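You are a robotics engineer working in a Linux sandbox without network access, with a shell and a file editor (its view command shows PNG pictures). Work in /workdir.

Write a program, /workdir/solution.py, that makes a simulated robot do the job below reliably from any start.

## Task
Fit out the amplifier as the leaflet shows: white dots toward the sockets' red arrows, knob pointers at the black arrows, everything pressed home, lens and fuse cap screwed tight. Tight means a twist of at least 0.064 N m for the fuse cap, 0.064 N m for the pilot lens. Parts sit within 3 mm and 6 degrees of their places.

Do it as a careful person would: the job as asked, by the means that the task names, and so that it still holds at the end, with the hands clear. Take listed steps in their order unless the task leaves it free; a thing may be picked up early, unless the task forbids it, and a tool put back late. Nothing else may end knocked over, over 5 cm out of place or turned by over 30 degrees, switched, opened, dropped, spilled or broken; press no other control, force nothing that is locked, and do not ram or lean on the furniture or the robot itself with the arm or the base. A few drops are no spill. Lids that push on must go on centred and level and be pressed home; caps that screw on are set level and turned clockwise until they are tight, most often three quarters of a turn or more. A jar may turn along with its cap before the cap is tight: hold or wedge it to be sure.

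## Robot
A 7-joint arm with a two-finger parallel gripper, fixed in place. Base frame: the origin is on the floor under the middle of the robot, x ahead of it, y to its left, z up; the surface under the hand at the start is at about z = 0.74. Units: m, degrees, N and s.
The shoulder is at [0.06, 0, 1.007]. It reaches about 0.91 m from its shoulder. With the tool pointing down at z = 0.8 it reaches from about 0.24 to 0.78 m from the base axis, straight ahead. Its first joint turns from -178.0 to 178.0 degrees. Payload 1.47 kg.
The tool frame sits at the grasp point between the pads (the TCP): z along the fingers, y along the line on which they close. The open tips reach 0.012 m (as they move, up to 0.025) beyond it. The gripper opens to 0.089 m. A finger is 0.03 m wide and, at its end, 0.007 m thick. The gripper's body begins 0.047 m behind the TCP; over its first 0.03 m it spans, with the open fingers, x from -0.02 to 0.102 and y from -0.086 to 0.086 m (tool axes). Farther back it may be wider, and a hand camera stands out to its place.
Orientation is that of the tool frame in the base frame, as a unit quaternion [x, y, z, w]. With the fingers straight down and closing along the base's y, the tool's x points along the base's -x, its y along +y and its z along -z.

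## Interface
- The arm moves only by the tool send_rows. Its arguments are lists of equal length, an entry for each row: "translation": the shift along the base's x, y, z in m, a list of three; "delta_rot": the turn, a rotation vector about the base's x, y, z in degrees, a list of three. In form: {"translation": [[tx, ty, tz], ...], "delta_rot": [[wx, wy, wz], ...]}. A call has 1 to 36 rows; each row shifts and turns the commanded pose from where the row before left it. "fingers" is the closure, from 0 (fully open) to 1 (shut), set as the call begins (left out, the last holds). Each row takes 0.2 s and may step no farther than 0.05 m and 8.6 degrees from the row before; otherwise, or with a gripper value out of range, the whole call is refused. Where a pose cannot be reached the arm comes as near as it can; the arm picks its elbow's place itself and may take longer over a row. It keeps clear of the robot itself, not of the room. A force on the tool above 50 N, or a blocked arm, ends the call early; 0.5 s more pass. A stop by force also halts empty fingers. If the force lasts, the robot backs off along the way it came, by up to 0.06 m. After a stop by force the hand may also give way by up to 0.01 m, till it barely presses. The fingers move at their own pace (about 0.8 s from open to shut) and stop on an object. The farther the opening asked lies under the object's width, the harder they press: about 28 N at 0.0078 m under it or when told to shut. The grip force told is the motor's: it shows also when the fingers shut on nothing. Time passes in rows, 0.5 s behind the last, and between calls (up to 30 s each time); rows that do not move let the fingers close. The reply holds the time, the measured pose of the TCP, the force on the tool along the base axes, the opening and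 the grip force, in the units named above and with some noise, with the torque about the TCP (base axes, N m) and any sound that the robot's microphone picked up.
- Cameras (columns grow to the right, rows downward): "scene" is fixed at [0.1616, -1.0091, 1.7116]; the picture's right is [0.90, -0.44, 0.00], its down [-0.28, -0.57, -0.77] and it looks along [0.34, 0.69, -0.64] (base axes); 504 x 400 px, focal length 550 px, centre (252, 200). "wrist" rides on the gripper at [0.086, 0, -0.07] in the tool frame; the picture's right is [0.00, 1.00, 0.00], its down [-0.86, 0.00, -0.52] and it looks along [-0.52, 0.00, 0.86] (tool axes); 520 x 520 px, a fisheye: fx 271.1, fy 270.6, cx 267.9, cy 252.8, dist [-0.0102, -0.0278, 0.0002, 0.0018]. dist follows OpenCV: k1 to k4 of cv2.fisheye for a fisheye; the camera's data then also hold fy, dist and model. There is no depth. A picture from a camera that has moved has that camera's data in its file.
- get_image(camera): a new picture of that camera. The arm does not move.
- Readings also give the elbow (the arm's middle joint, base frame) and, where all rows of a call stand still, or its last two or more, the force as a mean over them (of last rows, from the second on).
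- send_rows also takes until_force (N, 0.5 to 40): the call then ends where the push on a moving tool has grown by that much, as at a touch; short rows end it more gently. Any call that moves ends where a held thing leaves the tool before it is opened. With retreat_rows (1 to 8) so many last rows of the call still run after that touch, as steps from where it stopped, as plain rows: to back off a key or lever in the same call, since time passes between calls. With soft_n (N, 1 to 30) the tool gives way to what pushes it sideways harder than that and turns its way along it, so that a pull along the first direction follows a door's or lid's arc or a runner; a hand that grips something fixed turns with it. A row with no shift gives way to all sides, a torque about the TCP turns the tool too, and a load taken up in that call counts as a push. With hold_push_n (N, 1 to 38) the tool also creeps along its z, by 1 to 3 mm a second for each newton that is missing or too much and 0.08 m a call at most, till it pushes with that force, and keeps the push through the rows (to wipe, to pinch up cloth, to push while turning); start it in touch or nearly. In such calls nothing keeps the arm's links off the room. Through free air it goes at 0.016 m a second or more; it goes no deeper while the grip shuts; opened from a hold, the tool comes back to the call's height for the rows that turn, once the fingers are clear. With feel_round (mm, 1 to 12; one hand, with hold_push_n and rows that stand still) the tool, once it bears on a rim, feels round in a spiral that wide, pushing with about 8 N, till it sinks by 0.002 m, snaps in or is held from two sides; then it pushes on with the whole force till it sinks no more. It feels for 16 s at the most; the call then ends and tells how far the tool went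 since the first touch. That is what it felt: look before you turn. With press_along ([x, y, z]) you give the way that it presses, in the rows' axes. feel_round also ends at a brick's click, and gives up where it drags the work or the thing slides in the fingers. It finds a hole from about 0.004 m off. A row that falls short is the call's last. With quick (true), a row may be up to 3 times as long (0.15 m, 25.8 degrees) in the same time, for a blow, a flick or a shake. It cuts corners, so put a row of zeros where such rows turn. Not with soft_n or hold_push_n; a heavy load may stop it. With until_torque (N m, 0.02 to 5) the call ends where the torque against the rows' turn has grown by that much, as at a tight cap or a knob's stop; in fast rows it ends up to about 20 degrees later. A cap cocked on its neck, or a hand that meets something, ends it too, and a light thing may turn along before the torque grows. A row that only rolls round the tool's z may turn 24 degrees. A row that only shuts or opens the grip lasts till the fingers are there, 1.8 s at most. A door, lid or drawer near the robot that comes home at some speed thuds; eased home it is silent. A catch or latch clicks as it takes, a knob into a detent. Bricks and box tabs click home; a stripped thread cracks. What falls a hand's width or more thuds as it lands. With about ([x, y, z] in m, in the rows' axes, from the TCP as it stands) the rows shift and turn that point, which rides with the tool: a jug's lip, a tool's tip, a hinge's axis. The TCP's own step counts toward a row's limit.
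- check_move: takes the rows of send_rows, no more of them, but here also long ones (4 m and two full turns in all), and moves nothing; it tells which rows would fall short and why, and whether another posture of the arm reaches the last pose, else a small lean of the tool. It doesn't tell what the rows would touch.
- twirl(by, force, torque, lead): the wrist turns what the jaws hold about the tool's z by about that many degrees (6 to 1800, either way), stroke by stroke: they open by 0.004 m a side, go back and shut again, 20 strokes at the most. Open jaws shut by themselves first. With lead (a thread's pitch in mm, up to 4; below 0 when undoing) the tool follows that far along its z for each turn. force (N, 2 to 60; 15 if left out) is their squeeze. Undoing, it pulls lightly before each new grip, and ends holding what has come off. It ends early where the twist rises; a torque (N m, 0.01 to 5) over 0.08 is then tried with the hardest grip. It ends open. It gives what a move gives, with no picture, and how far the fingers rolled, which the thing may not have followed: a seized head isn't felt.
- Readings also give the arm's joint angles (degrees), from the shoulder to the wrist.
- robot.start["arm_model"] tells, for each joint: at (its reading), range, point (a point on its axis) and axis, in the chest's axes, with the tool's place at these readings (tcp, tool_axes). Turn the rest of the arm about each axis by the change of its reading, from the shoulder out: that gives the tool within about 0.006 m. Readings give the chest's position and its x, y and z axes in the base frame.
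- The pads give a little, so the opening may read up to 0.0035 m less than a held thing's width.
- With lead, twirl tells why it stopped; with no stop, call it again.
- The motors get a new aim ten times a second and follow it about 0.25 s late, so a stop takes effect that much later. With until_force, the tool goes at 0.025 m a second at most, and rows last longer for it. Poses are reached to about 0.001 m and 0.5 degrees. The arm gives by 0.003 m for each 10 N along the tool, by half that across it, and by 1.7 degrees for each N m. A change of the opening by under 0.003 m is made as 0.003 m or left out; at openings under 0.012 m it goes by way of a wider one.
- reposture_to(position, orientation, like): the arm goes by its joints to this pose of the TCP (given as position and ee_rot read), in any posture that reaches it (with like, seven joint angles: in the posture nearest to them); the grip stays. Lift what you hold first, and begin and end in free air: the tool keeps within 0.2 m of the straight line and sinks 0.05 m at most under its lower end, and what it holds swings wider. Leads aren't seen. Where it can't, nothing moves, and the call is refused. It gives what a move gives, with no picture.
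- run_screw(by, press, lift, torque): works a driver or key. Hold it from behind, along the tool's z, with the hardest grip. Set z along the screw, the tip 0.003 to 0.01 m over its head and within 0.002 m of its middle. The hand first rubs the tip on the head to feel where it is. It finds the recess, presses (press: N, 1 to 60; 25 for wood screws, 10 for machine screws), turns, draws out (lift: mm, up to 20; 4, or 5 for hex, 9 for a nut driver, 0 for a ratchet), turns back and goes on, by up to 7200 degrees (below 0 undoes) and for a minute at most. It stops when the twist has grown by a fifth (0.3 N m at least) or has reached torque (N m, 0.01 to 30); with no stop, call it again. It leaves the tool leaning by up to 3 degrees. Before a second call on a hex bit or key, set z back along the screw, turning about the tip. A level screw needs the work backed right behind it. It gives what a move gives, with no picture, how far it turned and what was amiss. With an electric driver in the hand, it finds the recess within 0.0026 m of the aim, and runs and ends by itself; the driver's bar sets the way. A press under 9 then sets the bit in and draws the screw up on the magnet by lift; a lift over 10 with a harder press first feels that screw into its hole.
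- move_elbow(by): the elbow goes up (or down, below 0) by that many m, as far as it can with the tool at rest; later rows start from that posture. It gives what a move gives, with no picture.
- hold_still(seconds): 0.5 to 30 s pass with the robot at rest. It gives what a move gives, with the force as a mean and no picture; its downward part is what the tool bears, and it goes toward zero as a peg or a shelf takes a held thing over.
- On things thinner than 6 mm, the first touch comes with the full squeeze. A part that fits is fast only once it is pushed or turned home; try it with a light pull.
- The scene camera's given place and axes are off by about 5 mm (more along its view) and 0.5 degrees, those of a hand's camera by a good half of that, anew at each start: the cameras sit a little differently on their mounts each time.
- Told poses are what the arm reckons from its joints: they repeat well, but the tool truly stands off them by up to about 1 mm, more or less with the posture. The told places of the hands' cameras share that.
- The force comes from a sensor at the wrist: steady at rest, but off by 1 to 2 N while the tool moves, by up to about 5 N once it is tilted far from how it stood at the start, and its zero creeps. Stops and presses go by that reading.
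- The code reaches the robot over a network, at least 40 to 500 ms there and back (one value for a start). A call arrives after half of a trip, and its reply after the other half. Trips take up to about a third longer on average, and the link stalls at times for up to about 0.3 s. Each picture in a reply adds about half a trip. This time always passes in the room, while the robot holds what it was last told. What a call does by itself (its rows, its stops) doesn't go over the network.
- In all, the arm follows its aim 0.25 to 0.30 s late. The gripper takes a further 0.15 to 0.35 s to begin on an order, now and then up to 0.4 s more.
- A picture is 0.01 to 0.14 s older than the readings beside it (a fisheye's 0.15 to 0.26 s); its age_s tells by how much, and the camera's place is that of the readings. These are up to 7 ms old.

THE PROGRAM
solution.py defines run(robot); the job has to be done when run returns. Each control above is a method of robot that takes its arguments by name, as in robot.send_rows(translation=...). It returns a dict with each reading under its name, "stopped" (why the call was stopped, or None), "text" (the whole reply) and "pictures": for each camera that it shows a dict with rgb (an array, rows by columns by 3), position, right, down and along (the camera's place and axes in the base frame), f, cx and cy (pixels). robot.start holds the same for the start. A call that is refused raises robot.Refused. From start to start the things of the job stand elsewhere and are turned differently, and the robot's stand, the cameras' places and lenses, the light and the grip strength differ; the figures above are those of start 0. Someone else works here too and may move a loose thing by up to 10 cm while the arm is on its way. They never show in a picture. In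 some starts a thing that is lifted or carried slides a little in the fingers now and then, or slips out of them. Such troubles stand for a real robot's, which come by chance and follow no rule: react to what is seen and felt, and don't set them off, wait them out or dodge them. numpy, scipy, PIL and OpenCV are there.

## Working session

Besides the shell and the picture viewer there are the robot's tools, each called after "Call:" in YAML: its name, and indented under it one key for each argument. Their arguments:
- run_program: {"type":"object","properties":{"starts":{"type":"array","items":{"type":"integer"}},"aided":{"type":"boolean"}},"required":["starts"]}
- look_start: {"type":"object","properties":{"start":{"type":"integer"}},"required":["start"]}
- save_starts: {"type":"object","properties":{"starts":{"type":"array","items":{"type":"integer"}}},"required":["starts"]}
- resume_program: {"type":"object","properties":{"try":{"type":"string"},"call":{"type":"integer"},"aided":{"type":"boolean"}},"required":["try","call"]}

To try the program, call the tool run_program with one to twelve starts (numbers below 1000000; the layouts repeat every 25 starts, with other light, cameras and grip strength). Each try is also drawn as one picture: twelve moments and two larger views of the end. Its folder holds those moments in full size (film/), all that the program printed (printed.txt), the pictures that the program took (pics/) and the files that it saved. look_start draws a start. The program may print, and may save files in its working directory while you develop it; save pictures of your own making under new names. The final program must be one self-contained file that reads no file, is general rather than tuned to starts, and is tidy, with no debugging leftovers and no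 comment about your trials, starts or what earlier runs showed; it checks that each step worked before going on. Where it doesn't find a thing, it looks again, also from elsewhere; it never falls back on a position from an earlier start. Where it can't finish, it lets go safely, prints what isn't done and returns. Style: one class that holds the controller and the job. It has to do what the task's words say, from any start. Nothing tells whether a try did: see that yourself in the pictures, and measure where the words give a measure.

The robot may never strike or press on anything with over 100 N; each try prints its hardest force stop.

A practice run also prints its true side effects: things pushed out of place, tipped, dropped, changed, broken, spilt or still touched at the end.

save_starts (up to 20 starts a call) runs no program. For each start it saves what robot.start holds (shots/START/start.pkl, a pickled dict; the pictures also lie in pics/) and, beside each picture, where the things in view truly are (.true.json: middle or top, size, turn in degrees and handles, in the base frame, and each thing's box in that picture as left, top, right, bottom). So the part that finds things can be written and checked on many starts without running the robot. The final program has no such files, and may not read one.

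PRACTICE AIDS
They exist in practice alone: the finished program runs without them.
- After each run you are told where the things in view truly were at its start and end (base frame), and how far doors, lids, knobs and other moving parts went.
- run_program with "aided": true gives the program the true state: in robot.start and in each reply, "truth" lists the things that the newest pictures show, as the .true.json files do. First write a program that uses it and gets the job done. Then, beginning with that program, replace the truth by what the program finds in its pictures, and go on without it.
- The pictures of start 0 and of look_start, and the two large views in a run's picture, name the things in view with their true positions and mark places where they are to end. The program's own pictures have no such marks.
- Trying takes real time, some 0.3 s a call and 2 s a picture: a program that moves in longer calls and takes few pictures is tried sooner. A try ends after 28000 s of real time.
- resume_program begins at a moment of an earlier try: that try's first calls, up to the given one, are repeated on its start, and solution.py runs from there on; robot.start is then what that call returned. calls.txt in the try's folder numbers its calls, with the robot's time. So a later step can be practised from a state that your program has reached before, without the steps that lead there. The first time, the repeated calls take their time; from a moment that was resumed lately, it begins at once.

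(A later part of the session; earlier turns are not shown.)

```bash
cd /workdir && cat src/70_skills.py
```

```text
    # ------------------------------------------------------------------------------ skills

    def take(self, hop):
        """Grips a part as planned and lifts it; tells whether it was still there."""
        part, kind, tool = hop.part, hop.part.kind, hop.start @ hop.hold
        standoff = tool @ pose(-STANDOFF * Z)
        self.hop, self.margin = hop, MARGIN
        self.approach(tool, standoff, self.solids(), hop.opening)
        if not self.confirm(part):
            return False
        if self.move(tool, step=5, until_force=7):
            if np.linalg.norm((self.tool() - tool)[:3, 3]) > 3.5:
                self.move(standoff)
                raise RuntimeError(f"the fingers met something on their way to the {kind.name}")
            self.shift(Z)
        self.grip(hop.width - 9)
        if abs(self.width() + 1 - hop.width) > min(4.5, hop.width / 2):
            self.grip(hop.opening)
            self.move(standoff)
            raise RuntimeError(f"the fingers missed the {kind.name}")
        self.in_hand = pose((invert(self.tool()) @ tool)[:3, 3] * [1, 0, 1]) @ invert(hop.hold)
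        self.held, self.held_width, part.at, part.misses = part, self.width(), None, 0
        self.load = np.c_[apply(self.in_hand, kind.skin), np.full(len(kind.skin), 2.0)]
        self.heard.discard("snap")
        if self.shift(40 * Z, step=5, until_force=15):
            self.check_hold()
            self.move(tool, step=2)
            self.let_go(hop.start)
            raise RuntimeError(f"the {kind.name} didn't come free")
        self.check_hold()
        return True

    def confirm(self, part):
        """Tells from the standoff whether a part still is where it was seen; it isn't doubted twice at one place."""
        view, centre, support = self.snap(), middle(part.kind, part.at), self.support(part)
        self.hide([view], part)
        here = self.refine(part.kind, part.at, [view], support, (0.5, 0.5, 0.5, 1, 1, 0), 3)[0]
        near = self.refine(part.kind, part.at, [view], support, (3, 3, 3, 3, 3, 0))[0]
        if here > max(0.15, near - 0.15) or any(np.linalg.norm(centre - place) < 4 for place in part.doubts):
            return True
        part.doubts.append(centre)
        return False

    def check_hold(self):
        """Makes sure that the part is held as before; notes where one that has slipped out will have landed."""
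        if self.width() > self.held_width - 3:
            return
        self.grip(0)
        part, at, self.held_width = self.held, self.tool() @ self.in_hand, self.width()
        if self.held_width > 2.5:
            raise RuntimeError(f"the {part.kind.name} has slid in the fingers")
        part.at = pose((self.ground(middle(part.kind, at)) - apply(at, part.kind.skin)[:, 2].min()) * Z) @ at
        self.held, self.load = None, np.zeros((0, 4))
        raise RuntimeError(f"the {part.kind.name} slipped out of the fingers")

    def above(self, goal):
        """How far the held part is above a pose."""
        return (self.tool() @ self.in_hand - goal)[2, 3]

    def lower(self, goal, entry):
        """Carries the held part over a pose and lowers it till it touches, which it may from the entry height on."""
        tool = goal @ invert(self.in_hand)
        self.approach(tool, pose((entry + 28) * Z) @ tool, self.solids())
        self.check_hold()
        if not self.move(pose((entry + 4) * Z) @ tool, step=5, until_force=5):
            self.move(pose(-9 * Z) @ tool, step=1.2, until_force=4)
        self.check_hold()

    def probe(self, goal, lengthways, sideways):
        """Lifts the held part a little and lowers it again, so far aside of a pose; tells how high it lands."""
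        tool = goal @ invert(self.in_hand)
        across, height = unit(tool[:3, 1] * [1, 1, 0]), self.above(goal)
        aside = pose(lengthways * np.cross(Z, across) + sideways * across) @ tool
        heights = np.linspace(height + 4, -6, min(int(height / 1.2) + 8, 30))
        self.follow(np.concatenate([[pose(4 * Z) @ self.aim], pose(np.outer(heights, Z)) @ aside]), until_force=4)
        self.check_hold()
        return self.above(goal)

    def seat(self, goal, entry, rim, force=0):
        """Lowers the held part into its place; while it lands above the rim height, pushes or tries a little aside."""
        self.lower(goal, entry)
        if self.above(goal) > entry + 8:
            raise RuntimeError(f"the {self.held.kind.name} touched too early")
        for aside in [(0, 0)] + PROBES:
            if any(aside):
                self.probe(goal, *aside)
            if force and self.above(goal) > rim:
                self.push(force, self.above(goal) - rim / 2)
                self.check_hold()
            if self.above(goal) < rim:
                return
        raise RuntimeError(f"the {self.held.kind.name} didn't go into its place")

    def is_hemmed_in(self):
        """Feels whether the held part is in a hole, and hasn't gone down beside it."""
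        low, way, stops = self.aim, unit(np.cross(Z, self.aim[:3, 1])), []
        for side in (1, -1):
            self.move(pose(1.5 * Z) @ low, step=1)
            stops.append(self.shift(3.5 * side * way, step=0.5, until_force=2.5))
        self.move(low, step=1)
        return all(stops)

    def let_go(self, at):
        """Opens the fingers round the held part, which is then at that pose, and draws back."""
        part = self.held
        self.grip(self.hop.opening)
        part.at, self.held, self.load = at, None, np.zeros((0, 4))
        self.move(self.aim @ pose(-STANDOFF * Z), step=10)

    def set_down(self, at):
        """Puts the held part down: a standing valve in its ring, anything else on the ground."""
        kind = self.held.kind
        if (kind.keyed or kind in (GUARD, FUSE)) and lean(at[:3, 2]) < 1:
            self.seat(at, 13 if kind.round else 26, 6, 8 * (kind is FUSE))
        else:
            self.lower(at, 4)
        self.let_go(at)

    def lay_aside(self):
        """Puts the held part on the bare table: upright if it stands by itself, else as flat as the hand allows."""
        kind = self.held.kind
        yaw, tip, roll = grid(np.arange(0, 360, 30), (0, 10, 20, 30) + (90,) * (kind in STANDERS), (0, 180))
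        turns = turn(Y, tip - 90) @ turn(Z, roll) if kind.round else turn(X, 90 - tip) @ turn(Z, roll)
        rests = self.table_spots(self.held, 3)[:, None] @ resting(kind, turn(Z, yaw) @ turns)
        cost = self.ease(rests @ invert(self.in_hand), self.hop.opening, self.solids()) + (tip < 90) * (HOP + tip / 5)
        if not np.isfinite(cost).any():
            raise RuntimeError(f"no place to lay the {kind.name} down")
        rest = rests[np.unravel_index(cost.argmin(), cost.shape)]
        self.lower(rest, 25)
        self.let_go(rest)

    def nudge(self, part):
        """Rolls or pushes a part a little way into the open; tells whether there was a way to."""
        tool, shift = self.plan_nudge(part, self.solids(part))
        if tool is None:
            return False
        part.nudges.append((middle(part.kind, part.at), unit(shift)))
        self.approach(tool, pose(45 * Z) @ tool, self.solids(), 0)
        if not self.move(pose(8 * Z) @ tool, step=5, until_force=4):
            self.move(pose(-3 * Z) @ tool, step=0.8, until_force=2.5)
        if abs(unit(shift) @ part.at[:3, 2]) < 0.3:
            self.shift(shift, step=1.2, still=3, hold_push_n=4, press_along=[0, 0, -1])
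        else:
            self.shift(shift, step=1.6, until_force=8)
            self.shift(-2 * unit(shift))
        self.shift(6 * Z, step=1)
        self.shift(40 * Z)
        return True

    def twist(self, axis, degrees, step=5.0, rise=0.0, **options):
        """Turns the hand about an upright axis."""
        shares = np.linspace(0, 1, int(np.clip(np.ceil(abs(degrees) / step), 1, 36)) + 1)[1:]
        path = pose(axis + np.outer(rise * shares, Z)) @ turn(Z, degrees * shares) @ pose(-axis) @ self.aim
        return self.follow(path, **options)

    def torque(self, axis):
        """The torque on the tool about an upright axis."""
        force = self.rest()
        return self.reading["moment"][2] + np.cross(self.tool()[:3, 3] - axis, force)[2] / 1000

    def turned(self, start):
        """How far the hand has turned clockwise since it was at a pose."""
        return wrap(heading((start @ invert(self.aim))[:, 0]))

    def catch_thread(self, hop, entry, rim):
        """Sets the held cap on its neck and turns it till it withstands a light pull; tells where the turn began."""
        axis = hop.end[:3, 3]
        self.lower(hop.end, entry)
        for aside in [(0, 0)] + PROBES:
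            if (self.probe(hop.end, *aside) if any(aside) else self.above(hop.end)) < rim:
                start = self.aim
                self.shift(-1.2 * Z)
                cocked = self.twist(axis, -min(hop.stroke, 50), step=3, until_torque=0.1)
                if not cocked and self.shift(6 * Z, step=0.5, until_force=4):
                    return start
                self.twist(axis, self.turned(start))
        raise RuntimeError(f"the {self.held.kind.name} didn't catch its thread")

    def tighten(self, axis, start, stroke, zero):
        """One stroke on a thread, in small steps once it gets stiff, up to a firm twist; gives the last torque."""
        small_steps, torque = 0, zero
        while stroke - self.turned(start) > 1 and torque - zero < FIRM:
            left = stroke - self.turned(start)
            if small_steps:
                stopped = self.twist(axis, -min(left, 2))
            else:
                stopped = self.twist(axis, -left, step=2.5, rise=-left * LEAD / 360, until_torque=0.09)
            torque = self.torque(axis)
            small_steps = 4 if stopped or torque - zero > FIRM / 2 else max(small_steps - 1, 0)
        return torque

    def push(self, limit, depth):
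        """Presses straight down till something snaps home, the force reaches the limit or the tool has sunk so deep.

        The arm gives outward under the load, so the aim leans toward the shoulder and yields to any side force.
        """
        zero, force, start = self.rest(), np.zeros(3), self.tool()
        inward = unit((self.shoulder - start[:3, 3]) * [1, 1, 0])
        for _ in range(14):
            if force[2] > limit - 1.5 or "snap" in self.heard or (start - self.tool())[2, 3] > depth:
                break
            step = min(0.6 * (limit - force[2]), 5 if limit > 20 else 2.5)
            self.shift(step * (0.3 * inward - Z) + 0.3 * force * [1, 1, 0], step=2, still=2)
            force = self.reading["force"] - zero
        self.move(self.tool(), step=4)

    def press(self, point, force=0):
        """Touches a point from above with the shut fingertips, and presses on it with up to that force.

        Tells how far above the point the tips came to rest.
        """
        solids = [solid for solid in self.solids() if distance(point[None] - 2 * Z, [solid])[0] > 0]
        slant, roll = grid((0, 10, 20), np.arange(0, 360, 15))
        outward = unit((point - self.shoulder) * [1, 1, 0])
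        tools = along(point, np.tan(np.radians(slant))[:, None] * outward - Z, level(roll)) @ pose(-fingertips(0) * Z)
        tool = tools[(self.ease(pose(6 * Z) @ tools, 0, solids) + slant).argmin()]
        self.approach(tool, pose(25 * Z) @ tool, self.solids(), 0)
        if not self.move(pose(9 * Z) @ tool, step=5, until_force=5):
            self.move(pose(-8 * Z) @ tool, step=0.6, until_force=3)
        if force:
            self.push(force, 12)
        height = (self.tool() - tool)[2, 3]
        self.move(pose(25 * Z) @ tool, step=10)
        return height
```

```bash
cd /workdir && cat src/80_job.py src/90_run.py
```

```text
    # ------------------------------------------------------------------------------ fetching a part

    def examine(self, part):
        """Finds a part, and which way round it is."""
        views = self.locate(part)
        if part.kind is SHIELD:
            self.find_open_end(part)
        elif part.kind is KNOB and abs(part.at[2, 2]) > 0.99:
            self.find_pointer(part, views)

    def plan_stand(self, part, shunned=None):
        """The next hop toward a place where a part stands in the open."""
        solids = self.solids(part)
        hop = self.plan_hop(part, *self.stands(part, solids, shunned or part), solids)
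        hop.final = False
        return hop if np.isfinite(hop.cost) else self.plan_escape(part, solids)

    def can_take(self, part, solids):
        return any(np.isfinite(self.ease_of(grips, part.at @ grips.rolls, solids)).any()
                   for grips in [part.kind.usual] + part.kind.spares)

    def move_away(self, other, part):
        """Takes a neighbour away from a part; tells whether there was a way to."""
        if not self.can_take(other, self.solids(other)):
            return False
        self.examine(other)
        hop = self.plan_stand(other, part)
        if np.isfinite(hop.cost) and self.take(hop):
            self.set_down(hop.end)
        return np.isfinite(hop.cost)

    def make_room(self, part):
        """Moves the neighbour that keeps the fingers from a part; else nudges the part; else moves any neighbour.

        Where none of that can be done, the hand is allowed to pass closer to things, as it feels its way in.
        """
        others = [other for other in self.parts if other is not part and not other.fitted and other.at is not None]
        body = placed(part.at, part.kind.solids)
        gaps = [distance(apply(other.at, other.kind.skin), body, 99).min() for other in others]
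        near = [others[index] for index in np.argsort(gaps) if gaps[index] < 70]
        if not (any(self.can_take(part, self.solids(part, other)) and self.move_away(other, part) for other in near)
                or self.nudge(part) or any(other.kind is not FUSE and self.move_away(other, part) for other in near)
                or any(self.nudge(other) for other in near)):
            self.margin -= MARGIN
            if self.margin < -MARGIN:
                self.margin = MARGIN
                raise RuntimeError(f"no way to take the {part.kind.name}")

    def plan_next(self, part, goal, may_move):
        """The next hop of a part on its way to its place; it may be moved first where that gives a better hold."""
        kind, solids = part.kind, self.solids(part)
        if kind in (GUARD, FUSE):
            hop = self.plan_hop(part, goal @ kind.usual.rolls, lean(-kind.usual.holds[:, :3, 2]) / 20, solids)
            return hop if np.isfinite(hop.cost) else self.plan_escape(part, solids)
        if lean(part.at[:3, 2]) > 8 or (kind.keyed and not self.find_dot(part)):
            return self.plan_stand(part)
        hop = (self.plan_screw if kind in (CAP, LENS) else self.plan_fit)(part, goal, solids)
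        if not np.isfinite(hop.least):
            raise RuntimeError(f"the hand can't reach the {kind.name}'s place")
        may_lean = kind in STANDERS and not self.on_open_ground(kind, part.at[:3, 3], self.support(part))
        if not np.isfinite(hop.cost) or (may_move and (may_lean or hop.cost > hop.least + 4)):
            other = self.plan_stand(part)
            hop = other if np.isfinite(other.cost) else hop
        return hop

    def fetch(self, part, goal):
        """Takes a part in a hold that suits its place, after standing it up or giving it room where need be.

        Where two holds have gone wrong with it, it is first nudged to another place.
        """
        may_move = True
        if part.misses > 1 and part.at is not None:
            self.reconsider(part)
        for _ in range(14):
            self.examine(part)
            if len(part.failed) > 2 * len(part.nudges) + 1 and self.nudge(part):
                continue
            hop = self.plan_next(part, goal, may_move)
            if not np.isfinite(hop.cost):
                self.make_room(part)
            elif self.take(hop):
                if hop.final:
                    return hop
                may_move &= lean(hop.start[:3, 2]) > 8
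                self.set_down(hop.end)
        raise RuntimeError(f"the {part.kind.name} couldn't be taken the right way")

    # ------------------------------------------------------------------------------ the steps

    def mark_error(self, part):
        """How far the dot or the pointer of a part in its place is off its arrow."""
        wanted = heading(part.at[:3, 0])
        if part.kind.keyed:
            dot, facing = self.look_for_dot(part, wanted)
            if dot is None or abs(wrap(dot - facing)) > 40:
                return 0  # with no clear sight of the dot, the socket's key vouches for the valve that it let in
            return wrap(dot - wanted)
        pointer = self.pointer_in(self.look(apply(part.at, KNOB.height * Z), 130, self.solids()), part.at)
        if pointer is None:
            raise RuntimeError("the knob's pointer isn't seen")
        return wrap(pointer - wanted)

    def align(self, part, tool):
        """Turns a valve or a knob that was let go at a tool pose, and sits loosely, till its mark is right."""
        for _ in range(3):
            error = self.mark_error(part)
            if abs(error) < 2.8:
                return
            self.approach(tool, tool @ pose(-STANDOFF * Z), self.solids(), self.hop.opening)
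            self.move(pose(Z) @ tool, step=5, until_force=5)
            self.grip(self.hop.width - 9)
            self.twist(part.at[:3, 3], -np.clip(0.8 * error, -15, 15), step=2, until_torque=0.1)
            self.grip(self.hop.opening)
            self.move(self.aim @ pose(-STANDOFF * Z), step=10)
        if abs(self.mark_error(part)) > 5.5:
            raise RuntimeError(f"the {part.kind.name} doesn't point to its arrow")

    def put_in(self, part, goal, entry, rim):
        """Sets a part that isn't screwed into its place, the right way round."""
        self.seat(self.fetch(part, goal).end, entry, rim, 8 if part.kind is FUSE else 11)
        if part.kind is FUSE and not self.is_hemmed_in():
            raise RuntimeError("the fuse went down beside its holder")
        tool = self.aim
        self.let_go(goal)
        if part.kind.keyed or part.kind is KNOB:
            self.align(part, tool)

    def screw_on(self, part, goal, entry, rim):
        """Sets the lens or the fuse cap on its neck and turns it, stroke by stroke, till it is tight."""
        hop = self.fetch(part, goal)
        start = self.catch_thread(hop, entry, rim)
        axis, part.at, self.held, self.load = goal[:3, 3], goal, None, np.zeros((0, 4))
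        self.grip(hop.opening)
        for _ in range(int(1500 / hop.stroke)):
            self.twist(axis, self.turned(start), step=8)
            zero = self.torque(axis)
            self.grip(hop.width - 9)
            gripped = abs(self.width() - hop.width) < 4.5
            torque = self.tighten(axis, start, hop.stroke, zero) if gripped else zero
            self.grip(hop.opening)
            if not gripped:
                break
            # The sensor's zero shifts as the hand turns, so the twist is measured against the open hand again.
            if torque - zero > TIGHT and torque - self.torque(axis) > TIGHT:
                self.move(self.aim @ pose(-STANDOFF * Z), step=10)
                return
        raise RuntimeError(f"the {part.kind.name} didn't get tight")

    def is_home(self, part):
        """Presses a push fit home, and feels whether the top of the part is as low as it should be."""
        height = self.press(apply(part.at, part.kind.height * Z), 0 if part.kind in (FUSE, LENS, CAP) else 42)
        highest = 3 if "snap" in self.heard or part.kind is FUSE else 1.8
        self.heard.discard("snap")
        return -4 < height < highest

    # ------------------------------------------------------------------------------ the job

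    @staticmethod
    def steps():
        """The leaflet's steps: the kind of part, its pose on the chassis, and two heights above that pose.

        From the first of them on the part may touch; below the second it has found its way in.
        """
        valves = zip((RECTIFIER, CAPACITOR, PREAMP, PREAMP, POWER, POWER), SOCKETS)
        steps = ([(kind, pose((*place, VALVE_FOOT)) @ HALF_TURN, 13, 7) for kind, place in valves]
                 + [(SHIELD, pose((*place, 805)), 72, 8) for place in SOCKETS[2:4]]
                 + [(GUARD, pose((*np.mean(BUSHES, 0), 803)) @ turn(Z, 90), 50, 9),
                    (FUSE, pose((*HOLDER, 806)), 19, 12),
                    (LENS, pose((*LAMP, 807)), 12, 5.2), (CAP, pose((*HOLDER, 818)), 22, 5.6)]
                 + [(KNOB, pose((*place, 806)), 15, 8) for place in SHAFTS])
        return [SimpleNamespace(kind=kind, place=place, entry=entry, rim=rim, part=None, done=False)
                for kind, place, entry, rim in steps]

    def put_back(self):
        """Gets rid of the held part, on the bare table or where it came from."""
        ways = [self.lay_aside, lambda: self.set_down(self.hop.start)]
        if self.held.kind in (GUARD, FUSE):
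            ways.reverse()
        for way in ways:
            try:
                self.check_hold()
                self.shift(70 * Z, step=5, until_force=25)
                self.check_hold()
                return way()
            except RuntimeError:
                if self.held is None:
                    return
        self.shift(-170 * Z, step=5, until_force=4)
        self.let_go(self.tool() @ self.in_hand)

    def recover(self):
        """Frees the hand after a step has gone wrong."""
        self.rest()
        self.aim = self.tool()
        if self.hop is not None:
            self.hop.part.failed.append(self.hop.hold)
        if self.held is not None:
            self.put_back()
        self.shift(30 * Z, step=5, until_force=15)
        self.hop = None

    def carry_out(self, step):
        """Does one step, with whichever loose part of its kind is handiest, and tries again where it goes wrong."""
        parts = [part for part in self.parts if part.kind is step.kind and (not part.fitted or part is step.part)]
        parts.sort(key=lambda part: -1 if part is step.part else 200 if part.at is None else lean(part.at[:3, 2]))
        fit = self.screw_on if step.kind in (LENS, CAP) else self.put_in
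        for attempt in range(10):
            part = parts[0]
            try:
                self.check_chassis()
                if not part.fitted:
                    fit(part, self.amp @ step.place, step.entry, step.rim)
                    step.part, part.fitted, self.hop = part, True, None
                if self.is_home(part):
                    step.done = True
                    return
                step.part, part.fitted = None, False
                raise RuntimeError(f"the {part.kind.name} isn't home")
            except self.troubles as trouble:
                print(f"{trouble}; trying again")
                part.misses += 1
                self.recover()
                if attempt % 2 and (part.at is None or np.linalg.norm((part.at - self.amp @ step.place)[:3, 3]) > 30):
                    parts.append(parts.pop(0))
        raise RuntimeError(f"the {step.kind.name} couldn't be fitted")

    def reopen(self, steps):
        """After something was heard to pop loose, every push fit that can still be pressed counts as not done."""
        self.heard.clear()
        for step in steps:
            if step.done and step.kind not in (FUSE, LENS, CAP):
                top = apply(step.part.at, step.kind.height * Z)
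                step.done = distance(top[None], self.part_solids(step.part))[0] < 0
                if step.done:
                    print(f"something popped loose; a covered {step.kind.name} can't be checked again")

    def first_look(self):
        """Finds all the parts, and makes sure from close by of those that the survey leaves in doubt."""
        views = self.survey(SURVEYS[0])
        for part in self.parts:
            if part.kind is not FUSE and (part.at is None or part.quality < part.kind.least + 0.05):
                try:
                    self.locate(part)
                    self.take_stock(views, part)
                except RuntimeError as trouble:
                    print(f"{trouble}; it will be sought again in its turn")

    def work(self):
        """Does the leaflet's steps in their order, and prints those that are left undone."""
        steps = self.steps()
        try:
            self.find_kit()
            self.first_look()
            for _ in range(4 * len(steps)):
                if not all(step.done for step in steps):
                    self.carry_out(next(step for step in steps if not step.done))
                if "pop" in self.heard:
                    self.reopen(steps)
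        except self.troubles as trouble:
            print(f"stopped: {trouble}")
        if self.held is not None:
            self.shift(-250 * Z, step=8, until_force=4)
            self.grip(self.hop.opening)
        self.shift(80 * Z, until_force=15)
        undone = [step.kind.name for step in steps if not step.done]
        print("not done: " + ", ".join(undone) if undone else "the amplifier is fitted out")


def run(robot):
    AmplifierJob(robot).work()
```

```bash
cd /workdir && cat src/00_head.py src/20_kit.py src/22_parts.py src/24_holds.py src/30_control.py && cat tmp/n3.py && cat exp/full.py && cat ed.py
```

```text
"""Fits out the valve amplifier kit, step by step as its leaflet shows.

Lengths are in mm and angles in degrees; a pose is a 4 x 4 matrix in the robot's base frame.
The kit's own frame lies under the middle of the chassis, with x to its back and y to its left.
A part's own frame lies at its foot, with z along its axis.
"""
from types import SimpleNamespace

import cv2
import numpy as np
from scipy.optimize import least_squares
from scipy.spatial.transform import Rotation

X, Y, Z = np.eye(3)
STANDOFF = 50.0  # how far back the hand waits before it closes in on a part
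MARGIN = 3.0  # the room that is left round the gripper's body, unless a part can't be taken so
# Where in the hand camera's picture a target may lie, as directions in the tool's axes.
WIDE_AIMS = ((-0.3, 0, 1), (0.1, 0, 1), (-0.25, 0.55, 1), (-0.25, -0.55, 1))
# Where to try for a hole: so far along the pads and across them.
PROBES = [(1.7, 0), (-1.7, 0), (0, 1.4), (0, -1.4), (3.4, 0), (-3.4, 0), (1.7, 1.4), (-1.7, -1.4), (1.7, -1.4),
          (-1.7, 1.4), (5.1, 0), (-5.1, 0), (6.8, 0), (-6.8, 0)]
TIGHT, FIRM = 0.095, 0.125  # twists in N m: the least that counts as tight, and that at which a stroke ends
LEAD = 1.5  # how far the lens and the fuse cap sink in a turn
HOP = 3.0  # the forfeit for laying a part down and taking it anew


# ---------------------------------------------------------------------------------- the kit

TABLE, BOARD, PLATE, SOCKET_TOP = 740.0, 748.0, 804.0, 818.6
PANEL = (-90.05, -44.2, -153.0, 153.0)
SOCKETS = [(62, -32), (62, 32), (-8, 125), (-8, 62), (-8, -46), (-8, -100)]
BUSHES = [(-8, -11), (-8, -135)]
SHAFTS = [(-64, 120), (-64, 65), (-64, 10)]
LAMP, HOLDER = (-64, -55), (-64, -118)
RINGS = [(60, 225), (60, 300), (135, 225), (-10, -225), (60, -225), (135, -225)]
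POSTS = [(13, -305), (137, -305)]
FUSE_STAND = (-75, -210)
STANDS = {"guard": pose((75, -305, BOARD)), "fuse": pose((*FUSE_STAND, BOARD + 1))}
VALVE_FOOT = 805.5

GROUND = [box(-1500, 1500, -1500, 1500, 600, TABLE), box(-110, 190, -350, 350, 700, BOARD)]
HOLDERS = ([cylinder(x, y, 14.5, BOARD, 762) for x, y in RINGS] + [cylinder(x, y, 7.5, BOARD, 774) for x, y in POSTS]
           + [cylinder(*FUSE_STAND, 7.5, BOARD, 760)])
CHASSIS = [box(-95, 95, -160, 160, BOARD, PLATE),
           box(50, 76, 75, 147, PLATE, 871), box(50, 76, -147, -75, PLATE, 871),
           box(37, 89, 83, 139, PLATE, 863), box(37, 89, -139, -83, PLATE, 863)]
FITTINGS = ([cylinder(x, y, 17.3, PLATE, SOCKET_TOP) for x, y in SOCKETS]
            + [cylinder(x, y, 7.5, PLATE, 817) for x, y in BUSHES]
            + [cylinder(x, y, 3.2, PLATE, 821) for x, y in SHAFTS]
            + [cylinder(*LAMP, 6.5, PLATE, 819), cylinder(*HOLDER, 6.5, PLATE, 824)])
LEAFLET_FACE = pose((321, -267, 867)) @ turn(Y, 35.8)
LEAFLET = [(LEAFLET_FACE, np.array([10, 229, 165])), box(300, 412, -496, -38, TABLE, 850)]
BEHIND_LEAFLET = [(LEAFLET_FACE @ pose(42 * X), np.array([42, 222, 165]))]
SHIRT = [cylinder(320, 130, 92, TABLE, 812), cylinder(245, 160, 44, TABLE, 775), cylinder(320, 55, 46, TABLE, 790)]
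CHART = [(pose((-22, 735, 867)) @ turn(Z, 180) @ turn(Y, 35.8), np.array([10, 212, 165])),
         box(-113, -1, 527, 943, TABLE, 850)]
SURROUNDINGS = LEAFLET + SHIRT + CHART + [box(110, 360, 570, 950, TABLE, 830)]
LABEL = box(-108, -93, 238, 344, BOARD, BOARD + 0.3)
LEADS = box(105, 420, 392, 640, TABLE, TABLE + 4)
TABLE_TOP = (-365, 425, -605, 900)
REGIONS = [((20, 0, 0), (360, 590)), ((0, 0, 0), (95, 160))]  # where parts are sought: round the chassis and on it
SURVEYS = [[(-110, 0), (-110, 290), (160, 290), (170, 0), (150, -280), (-110, -280)],
           [(-200, 130), (-170, 430), (120, 430), (200, 140), (130, -140), (60, -430), (-200, -410), (-200, -140)]]


# ---------------------------------------------------------------------------------- the parts' looks

# Colours as seen against a neutral table: mean and spread of log brightness, log red/green and log blue/green.
COLOURS = {
    "table": [(0.00, 0.00, 0.00, 0.08, 0.014, 0.016), (-0.25, 0.005, -0.015, 0.20, 0.018, 0.022)],
    "board": [(-0.58, 0.18, -0.15, 0.13, 0.02, 0.025), (-0.95, 0.19, -0.16, 0.27, 0.028, 0.038)],
    "plate": [(-0.66, -0.10, 0.12, 0.30, 0.03, 0.03), (-1.45, 0.04, -0.02, 0.25, 0.06, 0.06)],
    "gold": [(0.07, 0.06, -0.15, 0.20, 0.025, 0.04), (0.25, 0.01, -0.07, 0.10, 0.025, 0.06)],
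    "white": [(0.12, 0.01, 0.01, 0.14, 0.02, 0.025), (-0.40, 0.04, -0.02, 0.35, 0.035, 0.04)],
    "red": [(-0.90, 1.20, 0.01, 0.22, 0.25, 0.06), (-0.50, 0.72, 0.02, 0.22, 0.24, 0.05)],
    "wine": [(-1.67, 1.30, 0.12, 0.30, 0.35, 0.08), (-1.40, 0.35, 0.03, 0.45, 0.20, 0.07)],
    "rust": [(-1.00, 0.49, -0.37, 0.27, 0.07, 0.08), (-0.67, 0.34, -0.18, 0.23, 0.07, 0.07)],
    "blue": [(-0.82, -0.34, 0.36, 0.55, 0.14, 0.09), (-0.93, -0.59, 0.51, 0.35, 0.10, 0.06)],
    "black": [(-1.10, 0.02, 0.015, 0.33, 0.028, 0.032), (-1.50, 0.08, -0.045, 0.33, 0.045, 0.05)],
    "dark": [(-2.60, 0.00, 0.00, 0.50, 0.08, 0.08), (-1.50, 0.02, 0.00, 0.45, 0.045, 0.05)],
    "grey": [(-0.68, 0.01, 0.02, 0.30, 0.025, 0.03), (-1.08, 0.08, -0.05, 0.27, 0.045, 0.045)],
    "metal": [(0.00, 0.00, 0.03, 0.28, 0.02, 0.028), (-0.48, 0.05, -0.02, 0.20, 0.045, 0.045)],
    "chrome": [(-0.22, 0.01, 0.01, 0.28, 0.03, 0.03), (-0.80, 0.15, -0.09, 0.28, 0.06, 0.08)],
    "cream": [(0.12, 0.04, -0.07, 0.10, 0.015, 0.025), (-0.20, 0.06, -0.10, 0.22, 0.022, 0.03)],
}
MATERIALS = ["red", "rust", "blue", "wine", "black", "dark", "grey", "metal", "chrome", "cream", "white", "any"]
TO_COLOUR = np.float32([[1 / 3, 1 / 3, 1 / 3], [1, -1, 0], [0, -1, 1]])
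# What may lie behind a part: whether it goes with the chassis, its solids and its colours.
BACKDROPS = [(False, [box(*TABLE_TOP, 700, TABLE)], ["table"]), (False, GROUND[1:], ["board"]),
             (False, [LEADS], ["table", "red", "wine", "blue", "rust", "black", "grey"]),
             (False, HOLDERS, ["white", "board"]), (False, [LABEL], ["white", "cream", "grey"]),
             (True, CHASSIS[:1], ["plate", "gold", "black"]), (True, CHASSIS[1:], ["black", "grey"]),
             (True, FITTINGS, ["white", "black", "gold"])]


def likelihoods(colour, board, glare):
    """How likely each pixel's colour is for each material, given the pixels that show the board and those of glare."""
    likely = {"any": 10.0}
    for name, modes in COLOURS.items():
        modes = np.float32(modes)
        if name == "board" and board.sum() > 4000:
            modes[:, 1:3] += np.clip(np.median(colour[board][::5, 1:], 0) - modes[0, 1:3], -0.04, 0.04)
        squares = [cv2.transform(((colour - mode[:3]) / mode[3:]) ** 2, np.ones((1, 3), np.float32)) for mode in modes]
        likely[name] = sum(np.exp(-0.5 * square) / (2 * mode[3:].prod()) for square, mode in zip(squares, modes))
    for name in ("cream", "white", "metal", "chrome", "gold"):
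        likely[name] += np.float32(1200 if name == "cream" else 600) * glare
    return likely


def round_kind(name, count, key, bands, outline):
    """A part that is round about its axis.

    A band (z0, r0, z1, r1, material) is a strip of its coloured surface, listed from the foot's middle outward
    and up; the outline's corners (z, r) give its silhouette and, as cylinders, the room that it takes.
    The key is the colour by which it is sought, at the height "show"; "least" is the quality of a fit that counts.
    Its spots (place, normal, area, material) and edges (place, direction, two normals, length) are laid over views.
    """
    height, radius = outline[-1][0], max(r for _, r in outline)
    pitch, spots, edges = max(radius / 3.6, 2), [], []
    for z0, r0, z1, r1, material in bands:
        length = np.hypot(z1 - z0, r1 - r0)
        rows = max(1, round(length / pitch))
        for t in (np.arange(rows) + 0.5) / rows:
            z, r = z0 + t * (z1 - z0), r0 + t * (r1 - r0)
            count_round = 2 * max(2, round(np.pi * r / pitch))
            for out in level((np.arange(count_round) + 0.5) * 360 / count_round):
                normal = ((z1 - z0) * out - (r1 - r0) * Z) / length
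                if out[0] > 0 or r0 != r1:
                    area = 2 * np.pi * r * length / rows / count_round
                    spots.append((*(r * out + z * Z), *normal, area, MATERIALS.index(material)))
    for (z0, r0), (z1, r1) in zip(outline, outline[1:]):
        length = np.hypot(z1 - z0, r1 - r0)
        if z1 - z0 > 0.9 * length > 0 and r0 > 0.7 * radius:
            rows = max(1, round(length / 6))
            edges += [(0, side * (r0 + t * (r1 - r0)), z0 + t * (z1 - z0), 0, side * (r1 - r0) / length, 1,
                       1, 0, 0, 1, 0, 0, length / rows) for t in (np.arange(rows) + 0.5) / rows for side in (-1, 1)]
    for z0, r0, z1, r1, _ in bands:
        if r0 == r1 > 0.7 * radius:
            edges += [(*(r0 * out + z * Z), *np.cross(Z, out), *out, 0, 0, end, np.pi * r0 / 8)
                      for z, end in ((z0, -1), (z1, 1)) for out in level(np.arange(11.0, 360, 22.5))]
    solids = [cylinder(0, 0, max(r0, r1), z0, z1) for (z0, r0), (z1, r1) in zip(outline, outline[1:]) if z1 > z0]
    stations = [(z0 + t * (z1 - z0), r0 + t * (r1 - r0)) for (z0, r0), (z1, r1) in zip(outline, outline[1:])
                if z1 > z0 for t in np.linspace(0, 1, 2 + int((z1 - z0) / 14))]
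    skin = np.array([r * out + z * Z for z, r in stations for out in level(np.arange(0.0, 360, 45))])
    return SimpleNamespace(name=name, count=count, key=key, round=True, keyed=outline[0][1] < radius / 2, standing=None,
                           height=height, radius=radius, show=min(1.3 * radius, 28), least=0.4, dot=22,
                           spots=np.array(spots), edges=np.array(edges), solids=solids, skin=skin)


def valve_kind(name, count, colour, base, glass, anode):
    """A valve: a base of some colour between two heights, the outline of its glass, and the heights of its anode."""
    (low, high), (shoulder, radius), (top, crown) = base, *glass[-2:]
    bands = [(4, 9, low - 1, 9, "any"), (low, 10, low, 15.3, colour), (low, 15.3, high, 15.3, colour),
             (anode[0], 6, anode[1], 6, "grey"), (shoulder, radius - 1, top - 2, crown + 1, "grey"),
             (top - 2, crown + 1, top, 0, "grey")]
    outline = [(0, 4), (3, 4), (3, 10), (low, 10), (low, 15.3), (high, 15.3)] + glass
    return round_kind(name, count, colour, bands, outline)


def collar(kind, bands):
    """The well coloured bands round a valve's white dot, as a kind of their own."""
    kind.collar = round_kind(kind.name, 0, kind.key, bands, [(z, r) for z0, r, z1, _, _ in bands for z in (z0, z1)])


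def standing_shield():
    """A standing shield's side mirrors the table; its lid with the dark hole is what shows."""
    bands = [(0, 19.5, 77, 19.5, "any"), (78, 19, 78, 7.5, "metal"), (78, 5, 78, 0, "dark")]
    kind = round_kind("shield", 0, "dark", bands, [(0, 19.5), (78, 19.5)])
    kind.spots = kind.spots[kind.spots[:, 5] > 0.5]
    kind.spots[:, 6] *= np.where(kind.spots[:, 7] == MATERIALS.index("dark"), 8, 0.4)
    hole = [(*(5.8 * out + 78 * Z), *np.cross(Z, out), *Z, *Z, 8) for out in level(np.arange(0.0, 360, 22.5))]
    kind.edges, kind.show = np.vstack([kind.edges[kind.edges[:, 2] > 40], hole]), 78
    return kind


def guard_kind():
    def rod(a, b, width, material="black"):
        length = np.linalg.norm(np.subtract(b, a))
        rows = round(length / 9)
        return [(*(a + t * np.subtract(b, a)), 0, 0, 0, width * length / rows, MATERIALS.index(material))
                for t in (np.arange(rows) + 0.5) / rows]

    spots, edges = [], []
    for side in (-1, 1):
        for dx, dy in ((2.6, 0), (-2.6, 0), (0, 2.6), (0, -2.6)):
            spots += rod((62 * side + dx, dy, 0), (62 * side + dx, dy, 99), 4)
        spots += rod((-52, 21 * side, 52), (52, 21 * side, 52), 4) + rod((-67, 21 * side, 100), (67, 21 * side, 100), 4)
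        for x in range(-50, 51, 10):
            spots += rod((x, 21 * side, 54), (x, 21 * side, 99), 1.5)
        edges += [(x, 22 * side, 101, 1, 0, 0, 0, 0, 1, 0, side, 0, 8) for x in range(-64, 65, 8)]
        edges += [(68 * side, y, 101, 0, 1, 0, 0, 0, 1, side, 0, 0, 6) for y in range(-18, 19, 6)]
    spots += [(x, y, 101, 0, 0, 1, 100, MATERIALS.index("grey")) for x in range(-63, 64, 9) for y in (-17, -6, 6, 17)]
    solids = [cylinder(x, 0, 4, 0, 99) for x in (-62, 62)]
    solids += [box(-68, 68, -22, 22, 98, 101), box(-52, 52, -22, 22, 50, 99)]
    skin = [(x, 0, z) for x in (-62, 62) for z in range(0, 99, 11)]
    skin += [(x, y, z) for y in (-22, 22) for z, end in ((50, 52), (67, 52), (84, 52), (101, 68))
             for x in np.linspace(-end, end, 9)]
    return SimpleNamespace(name="guard", count=1, key="black", round=False, keyed=False, standing=None,
                           height=101, radius=70, show=28, least=0.5,
                           spots=np.array(spots), edges=np.array(edges), solids=solids, skin=np.array(skin, float))


GUARD = guard_kind()
RECTIFIER = valve_kind("rectifier", 1, "rust", (12, 32),
                       [(32, 15), (50, 18.5), (82, 18.5), (88, 17.5), (99, 8)], (40, 81))
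PREAMP = valve_kind("preamp valve", 2, "red", (13, 33.5), [(33.5, 14), (60, 14), (70, 7)], (41, 52))
POWER = valve_kind("power valve", 2, "black", (13, 33.5), [(33.5, 14.8), (80, 14.6), (90, 7)], (41, 73))
CAPACITOR = round_kind("capacitor", 1, "blue", [
    (4, 9, 12, 9, "any"), (13, 10, 13, 15.3, "black"), (13, 15.3, 24.5, 15.3, "black"), (24.5, 16.4, 80, 16.4, "blue"),
    (80, 16.4, 80, 13, "blue"), (80, 13, 80, 0, "metal")],
    [(0, 4), (3, 4), (3, 10), (13, 10), (13, 15.3), (24.5, 15.3), (24.5, 16.4), (80, 16.4)])
SHIELD = round_kind("shield", 2, "metal", [
    (0, 0, 0, 18, "grey"), (0, 19.5, 77, 19.5, "metal"), (78, 19, 78, 5, "metal"), (78, 4, 78, 0, "dark")],
    [(0, 19.5), (78, 19.5)])
KNOB = round_kind("knob", 3, "cream", [
    (0, 0, 0, 11.6, "cream"), (0, 11.6, 17, 11.6, "cream"), (17, 11.6, 17, 0, "cream")], [(0, 11.6), (17, 11.6)])
CAP = round_kind("fuse cap", 1, "black", [
    (0, 0, 0, 10.4, "black"), (0, 10.4, 23, 10.4, "black"), (24, 10.4, 24, 5.5, "black"), (24, 5, 24, 0, "white")],
    [(0, 10.4), (24, 10.4)])
LENS = round_kind("lens", 1, "red", [
    (0, 0, 0, 7, "wine"), (0, 7.5, 0, 10.4, "metal"), (0, 10.4, 12, 10.4, "chrome"), (12, 10.4, 12, 8.6, "metal"),
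    (12, 8.6, 17, 6, "red"), (17, 6, 19, 0, "red")], [(0, 10.4), (12, 10.4), (12, 8.6), (17, 6), (19, 2)])
FUSE = round_kind("fuse", 1, "metal", [
    (0, 3, 6, 3, "chrome"), (26, 3, 32, 3, "chrome"), (32, 3, 32, 0, "metal")], [(0, 3), (32, 3)])
SHIELD.standing, SHIELD.least, KNOB.least, CAPACITOR.dot = standing_shield(), 0.3, 0.3, 19
collar(RECTIFIER, [(13, 15.3, 31, 15.3, "rust")])
collar(PREAMP, [(14, 15.3, 32.5, 15.3, "red")])
collar(POWER, [(14, 15.3, 32.5, 15.3, "black")])
collar(CAPACITOR, [(14, 15.3, 24.5, 15.3, "black"), (24.5, 16.4, 50, 16.4, "blue")])
STANDERS = [SHIELD, KNOB, CAP, LENS]  # the parts that stand on their own feet
KINDS = [GUARD, CAPACITOR, PREAMP, RECTIFIER, SHIELD, KNOB, POWER, CAP, LENS, FUSE]
< truncated lines 232-281 >
... Z) @ poses


def set_handling(kind, width, barrel, anchors, tilt):
    """Adds to a round kind the poses in which it lies and the ways to hold it.

    The usual holds are firm ones on its barrel. The spare ones get it out of tight places: they are shallow,
    near its ends, or from end to end.
    """
    def holds(across, span, enough, anchors, pitches, pads):
        marks = np.outer(np.arange(*span), Z)
        return find_holds(kind, across, opening, np.eye(4), marks, enough, np.outer(anchors, Z), pitches, pads)

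    kind.anchors, kind.width, opening = anchors, width, width + (8 if width > 10 else 12)
    pads = PADS + [(-7, 7), (-10, 5), (0, 5)] * (kind.height < 30) + [(0, 2), (13, 1.5)] * (width < 10)
    enough = min(19, 0.65 * (barrel[1] - barrel[0]))
    kind.usual = grips(opening, turn(Z, np.arange(0, 360, 15)),
                       holds(width, barrel, enough, anchors, np.arange(0, 181, 15), pads))
    kind.spares = [grips(opening, turn(Z, np.arange(0, 360, 7.5)), *(
        holds(across, span, 0.55 * enough, np.arange(span[0] - 7, span[1] + 8, 6), np.arange(30, 151, 15), SPARE_PADS)
        for across, span in [(width, barrel)] + [(30.6, (13, 33))] * (kind in (RECTIFIER, PREAMP))))]
    if 30 < kind.height <= 80:
        crosswise, opening = pose(kind.height / 2 * Z) @ turn(X, 90), min(kind.height + 12, 88)
        kind.spares.append(grips(opening, kind.spares[0].rolls, find_holds(
            kind, kind.height, opening, crosswise, np.zeros((1, 3)), 1, [(0, 0, 0)], (0,), PADS[:2])))
    kind.rests = resting(kind, turn(Z, np.arange(0, 360, 30)) @ turn(Y, -tilt))
    if kind in (KNOB, CAP, LENS):
        kind.rests = pose(7 * Z) @ kind.rests  # so that a finger's corner may reach below them


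def set_guard_handling(kind):
    """The guard is held across its barred sides or between its top and its lower rails; as a last resort by a leg."""
    def holds(step, pads):
        x, z = grid(np.arange(-50, 51, 5), np.arange(52, 101, 4))
        anchors = [(x, 0, z) for x in np.arange(-40, 41, 4 * step) for z in (76, 88)]
        sides = find_holds(kind, 44, 60, np.eye(4), np.stack([x, 0 * x, z], -1), 20,
                           anchors, np.arange(-120, 121, 15), pads)
        x, z = grid(np.arange(-51, 52), (-21, 21))
        anchors = [(x, 0, z) for x in np.arange(-30, 31, 3 * step) for z in (-18, 18)]
        rails = find_holds(kind, 51, 60, pose((0, 0, 75.5)) @ turn(X, 90), np.stack([x, 0 * x, z], -1), 19,
                           anchors, np.arange(0, 360, 15), pads)
        return grips(60, rolls, sides, rails)

    rolls = turn(Z, np.array([0, 180]))
    legs = [find_holds(kind, 8, 24, pose(62 * X) @ turn(Z, roll), np.outer(np.arange(99), Z), 24,
                       np.outer((16, 25, 32), Z), np.arange(30, 151, 15), PADS[:2]) for roll in range(0, 360, 20)]
    kind.usual, kind.spares = holds(5, PADS), [holds(2, [(0, 5), (0, 20), (10, 4)]), grips(24, rolls, *legs)]
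    lying = turn(Z, np.arange(0, 360, 30))[:, None] @ np.array([turn(X, 90), turn(Y, 90)])
    kind.rests = resting(kind, lying.reshape(-1, 4, 4))


PADS, SPARE_PADS = [(0, 8), (0, 14), (7, 7), (10, 5)], [(0, 3.5), (0, 5), (0, 8), (10, 4)]
set_handling(RECTIFIER, 37, (50, 85), (62, 72), 86)
set_handling(CAPACITOR, 32.8, (25, 80), (38, 52, 66), 90)
set_handling(PREAMP, 28, (34, 61), (40, 50), 93)
set_handling(POWER, 29.6, (14, 81), (30, 52, 68), 91)
set_handling(SHIELD, 39, (0, 78), (20, 42, 64), 90)
set_handling(KNOB, 23.2, (0, 17), (6, 10.5, 13), 90)
set_handling(CAP, 20.8, (0, 24), (12, 17), 90)
set_handling(LENS, 20.8, (0, 12), (6, 9.8), 75)
set_handling(FUSE, 6, (14, 32), (27,), 90)
set_guard_handling(GUARD)


class AmplifierJob:
    """The controller and the job.

    A part has a kind and a pose (at; None while it is lost), and remembers the nudges, holds and doubts spent on it,
    and how many attempts have gone wrong since it was last in the hand (misses).
    A hop takes a part from one pose to another in one hold. A view is a picture with its camera's data.
    Whatever goes wrong raises a RuntimeError; the step in hand is then tried anew.
    """

    def __init__(self, robot):
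        self.robot = robot
        self.troubles = (RuntimeError, ValueError, robot.Refused)
        self.reading = robot.start
        self.shoulder = 1000 * np.array(robot.start["chest position"]) + [60, 0, 0]
        self.aim = self.tool()  # the commanded pose
        self.opening = self.width()
        self.mount = invert(self.tool()) @ self.camera_pose(robot.start["pictures"]["wrist"])
        self.eye = np.eye(4)  # the correction to the hand camera's told pose
        self.white = np.full(3, 180.0)  # the table's colour in this light
        self.bench = self.amp = None  # the kit's frame for the board, and for the chassis, which stands loose on it
        self.bare = np.zeros((0, 3))  # free places on the table
        self.parts = [SimpleNamespace(kind=kind, at=None, last=None, quality=0.0, fitted=False, misses=0,
                                      nudges=[], failed=[], doubts=[]) for kind in KINDS for _ in range(kind.count)]
        self.hop = self.held = self.in_hand = self.held_width = None
        self.load = np.zeros((0, 4))  # balls in the tool frame that cover the held part
        self.heard = set()
        self.margin = MARGIN

    # ------------------------------------------------------------------------------ readings and moves

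    def tool(self):
        return pose(1000 * np.array(self.reading["position"]), Rotation.from_quat(self.reading["ee_rot"]).as_matrix())

    def joints(self):
        return np.array(self.reading["joint angles"], float)

    def width(self):
        return 1000 * self.reading["grip_width"]

    def note(self, reading):
        """Keeps a reply and the sounds in it; tells whether its call was stopped on the way."""
        self.reading = reading
        for line in reading["text"].splitlines():
            if line.startswith("heard"):
                self.heard.update(sound for sound in ("snap", "pop") if sound in line)
        return bool(reading["stopped"])

    def rest(self, seconds=0.5):
        self.note(self.robot.hold_still(seconds=seconds))
        return np.array(self.reading["force"])

    def move(self, goal, step=20.0, still=0, **options):
        """Goes straight to the goal; tells whether the call was stopped on the way."""
        shift = (goal - self.aim)[:3, 3]
        rotation = Rotation.from_matrix(goal[:3, :3] @ self.aim[:3, :3].T).as_rotvec(degrees=True)
        count = int(np.clip(np.ceil(max(np.linalg.norm(shift) / step, np.linalg.norm(rotation) / 6)), 1, 36 - still))
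        shares = np.minimum(np.arange(1, count + still + 1) / count, 1)
        path = pose(self.aim[:3, 3] + np.outer(shares, shift), turn(rotation, shares)[:, :3, :3] @ self.aim[:3, :3])
        return self.follow(path, **options)

    def follow(self, path, **options):
        """Goes through a list of poses, one to a row; tells whether the call was stopped on the way."""
        shifts, turns, aim = [], [], self.aim
        for goal in path:
            shifts.append(np.round((goal - aim)[:3, 3], 1))
            turns.append(np.round(Rotation.from_matrix(goal[:3, :3] @ aim[:3, :3].T).as_rotvec(degrees=True), 1))
            aim = pose(aim[:3, 3] + shifts[-1], turn(turns[-1])[:3, :3] @ aim[:3, :3])
        stopped = self.note(self.robot.send_rows(
            translation=np.round(np.array(shifts) / 1000, 4).tolist(), delta_rot=np.array(turns).tolist(), **options))
        self.aim = self.tool() if stopped or "hold_push_n" in options else aim
        return stopped

    def shift(self, by, **options):
        return self.move(pose(by) @ self.aim, **options)

    def grip(self, opening):
        opening = float(np.clip(opening, 0, 89))
        self.move(self.aim, fingers=1 - opening / 89)
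        self.opening = max(opening, min(self.width(), 89))

    # ------------------------------------------------------------------------------ planning

    def part_solids(self, *without):
        return [solid for part in self.parts if part.at is not None and not any(part is other for other in without)
                for solid in placed(part.at, part.kind.solids)]

    def solids(self, *without):
        """Everything that the arm could hit."""
        fixed = placed(self.bench, GROUND + HOLDERS + SURROUNDINGS) + placed(self.amp, CHASSIS + FITTINGS)
        return fixed + self.part_solids(*without)

    def arm_gap(self, joints, solids, limit=20.0):
        centres, radii = arm_balls(forward(self.shoulder, joints)[1])
        return np.minimum((distance(centres, solids, limit + radii.max()) - radii).min(-1), limit)

    def postures(self, tools, solids):
        """For each tool pose the handiest posture that keeps the arm clear, and how unhandy it is."""
        joints, which = inverse(self.shoulder, tools)
        best, effort = np.zeros((len(tools), 7)), np.full(len(tools), np.inf)
        if len(joints):
            slack = np.minimum(joints - JOINT_LOW, JOINT_HIGH - joints)
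            cost = (np.abs(joints - self.joints()).max(1) / 300 + (joints[:, 4] / 100) ** 2 + (joints[:, 5] < 0)
                    + np.maximum(1 - slack / 15, 0).sum(1) + np.maximum(1 - np.abs(joints[:, 5]) / 35, 0) * 2)
            cost[self.arm_gap(joints, solids) < 3] = np.inf
            order = np.argsort(-cost)
            best[which[order]], effort[which[order]] = joints[order], cost[order]
        return best, effort

    def path_gap(self, start, end, solids):
        """The gaps along a move by the joints; where the upper arm rises, it may lag behind the other joints."""
        span = np.abs(end - start).max()
        shares = np.linspace(0, 1, int(span / 1.5) + 3)[:, None]
        lags = np.reshape([0, 22 / (span + 25)] if end[1] < start[1] - 1 else [0], (-1, 1, 1))
        steps = start + (end - start) * np.clip(shares * (1 + lags) - lags * np.eye(7)[1], 0, 1)
        tools, balls = forward(self.shoulder, steps)[0], np.vstack([hand_balls(self.opening), self.load])
        return np.minimum(clearance(tools, balls, solids), self.arm_gap(steps, solids)).min(0)

    def exits(self, joints):
        """Ways up from a posture, by the upper arm or first with the tool alone: a forfeit and the postures."""
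        tool, rise = forward(self.shoulder, joints)[0], np.eye(7)[1]
        ways = [(0, [])] + [(lift, [joints - lift * rise]) for lift in (5, 10, 16, 24, 36)]
        for other in inverse(self.shoulder, np.array([pose(70 * Z) @ tool, tool @ pose(-70 * Z)]))[0]:
            if np.abs(other - joints).max() < 35:
                ways += [(20, [other])] + [(25 + lift, [other, other - lift * rise]) for lift in (10, 24)]
        return ways

    def route(self, goal, solids):
        """Postures that lead to the goal clear of the solids, low ones before high ones; None if there are none."""
        start, best, arrivals = self.joints(), (-np.inf, None), self.exits(goal)
        needed = min(12.0, *(self.path_gap(end, end, solids)[0] - 0.5 for end in (start, goal)))
        ways = [(max(a, b) + 0.3 * (a + b), up + down[::-1] + [goal])
                for a, up in self.exits(start) for b, down in arrivals]
        for _, stops in sorted(ways, key=lambda way: way[0]):
            gaps = np.concatenate([self.path_gap(a, b, solids) for a, b in zip([start] + stops, stops)])
            wanted = np.minimum(19.0, needed + np.minimum(np.arange(len(gaps)), np.arange(len(gaps))[::-1]))
            margin = (gaps - wanted).min()
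            if margin >= 0:
                return stops
            if margin > best[0] and gaps.min() > min(needed, 2.0):
                best = margin, stops
        return best[1]

    def swing(self, goal, depth=0):
        """One move by the joints, in halves where it would stray from the straight line; tells whether it was made."""
        start = self.joints()
        path = forward(self.shoulder, np.linspace(start, goal, 15))[0]
        points = path[:, :3, 3]
        direct = (np.linalg.norm(points - np.linspace(points[0], points[-1], 15), axis=1).max() < 120
                  and points[:, 2].min() > points[[0, -1], 2].min() - 30)
        if direct or depth > 2:
            try:
                stopped = self.note(self.robot.reposture_to(
                    position=(points[-1] / 1000).tolist(), like=goal.tolist(),
                    orientation=Rotation.from_matrix(path[-1, :3, :3]).as_quat().tolist()))
            except self.robot.Refused:
                if depth > 2:
                    return False
            else:
                self.aim = self.tool() if stopped else path[-1]
                if stopped:
                    raise RuntimeError(f"a move was stopped: {self.reading['stopped']}")
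                return True
        return self.swing((start + goal) / 2, depth + 1) and self.swing(goal, depth + 1)

    def travel(self, goal, solids):
        """Goes to a posture; where it finds no way, it lifts the hand and tries again."""
        if self.path_gap(goal, goal, solids)[0] < -3:
            raise RuntimeError("there is no room for the hand")
        for _ in range(3):
            stops = self.route(goal, solids)
            if stops and all(self.swing(stop) for stop in stops):
                return
            self.shift(45 * Z, step=5, until_force=10)
        raise RuntimeError("no clear way for the arm")
from t_st import *
run='runs/036_start137'
j=at_call(run,811)
p=[q for q in j.parts if q.kind is LENS][0]
goal=j.amp@pose((*LAMP,807))
hop=j.plan_screw(p,goal,j.solids(p))
print(hop.cost,hop.stroke)
G=[q for q in j.parts if q.kind is GUARD][0]
for a in (0,-25,-50):
    tool=pose(goal[:3,3])@turn(Z,a)@pose(-goal[:3,3])@hop.end@hop.hold
    k=invert(j.amp)@tool
    print(a,k[:3].T.round(2).tolist())
    for op in (20.8,28.8):
        B=hand_balls(op)
        d=distance(apply(pose(5*Z)@tool,B[:,:3]),placed(G.at,G.kind.solids),99)-B[:,3]
        for i in np.argsort(d)[:3]: print('   ',op,B[i],d[i].round(1),apply(k,B[i,:3]))
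print(invert(j.amp)@G.at)

def run(robot):
    r, j = begin(robot)
    fk = j.find_kit
    def find():
        fk(); pickle.dump((j.amp, j.eye), open('cal.pkl', 'wb')); log('KIT', j.amp[:3, 3], heading(j.amp[:, 0]))
    j.find_kit = find
    try:
        j.work()
        for y in (70, -70): j.look(apply(j.amp, (-20, y, PLATE + 30)), 230, j.solids(), 0.5 * j.amp[:3, 0] - Z)
    except Exception:
        log(traceback.format_exc()[-900:])
    state(j); log('CPU', time.process_time(), 'RSS', __import__('resource').getrusage(0).ru_maxrss // 1000)
def sub(f,a,b,n=1):
    f='/workdir/src/'+[x for x in __import__('os').listdir('/workdir/src') if x.startswith(f)][0]
    s=open(f).read();assert a in s,(f,a);open(f,'w').write(s.replace(a,b) if n==0 else s.replace(a,b,n))
def cut(f,a,b,new):
    f='/workdir/src/'+[x for x in __import__('os').listdir('/workdir/src') if x.startswith(f)][0]
    s=open(f).read();i=s.index(a);k=s.index(b,i+1) if b else len(s);open(f,'w').write(s[:i]+new+s[k:])
```

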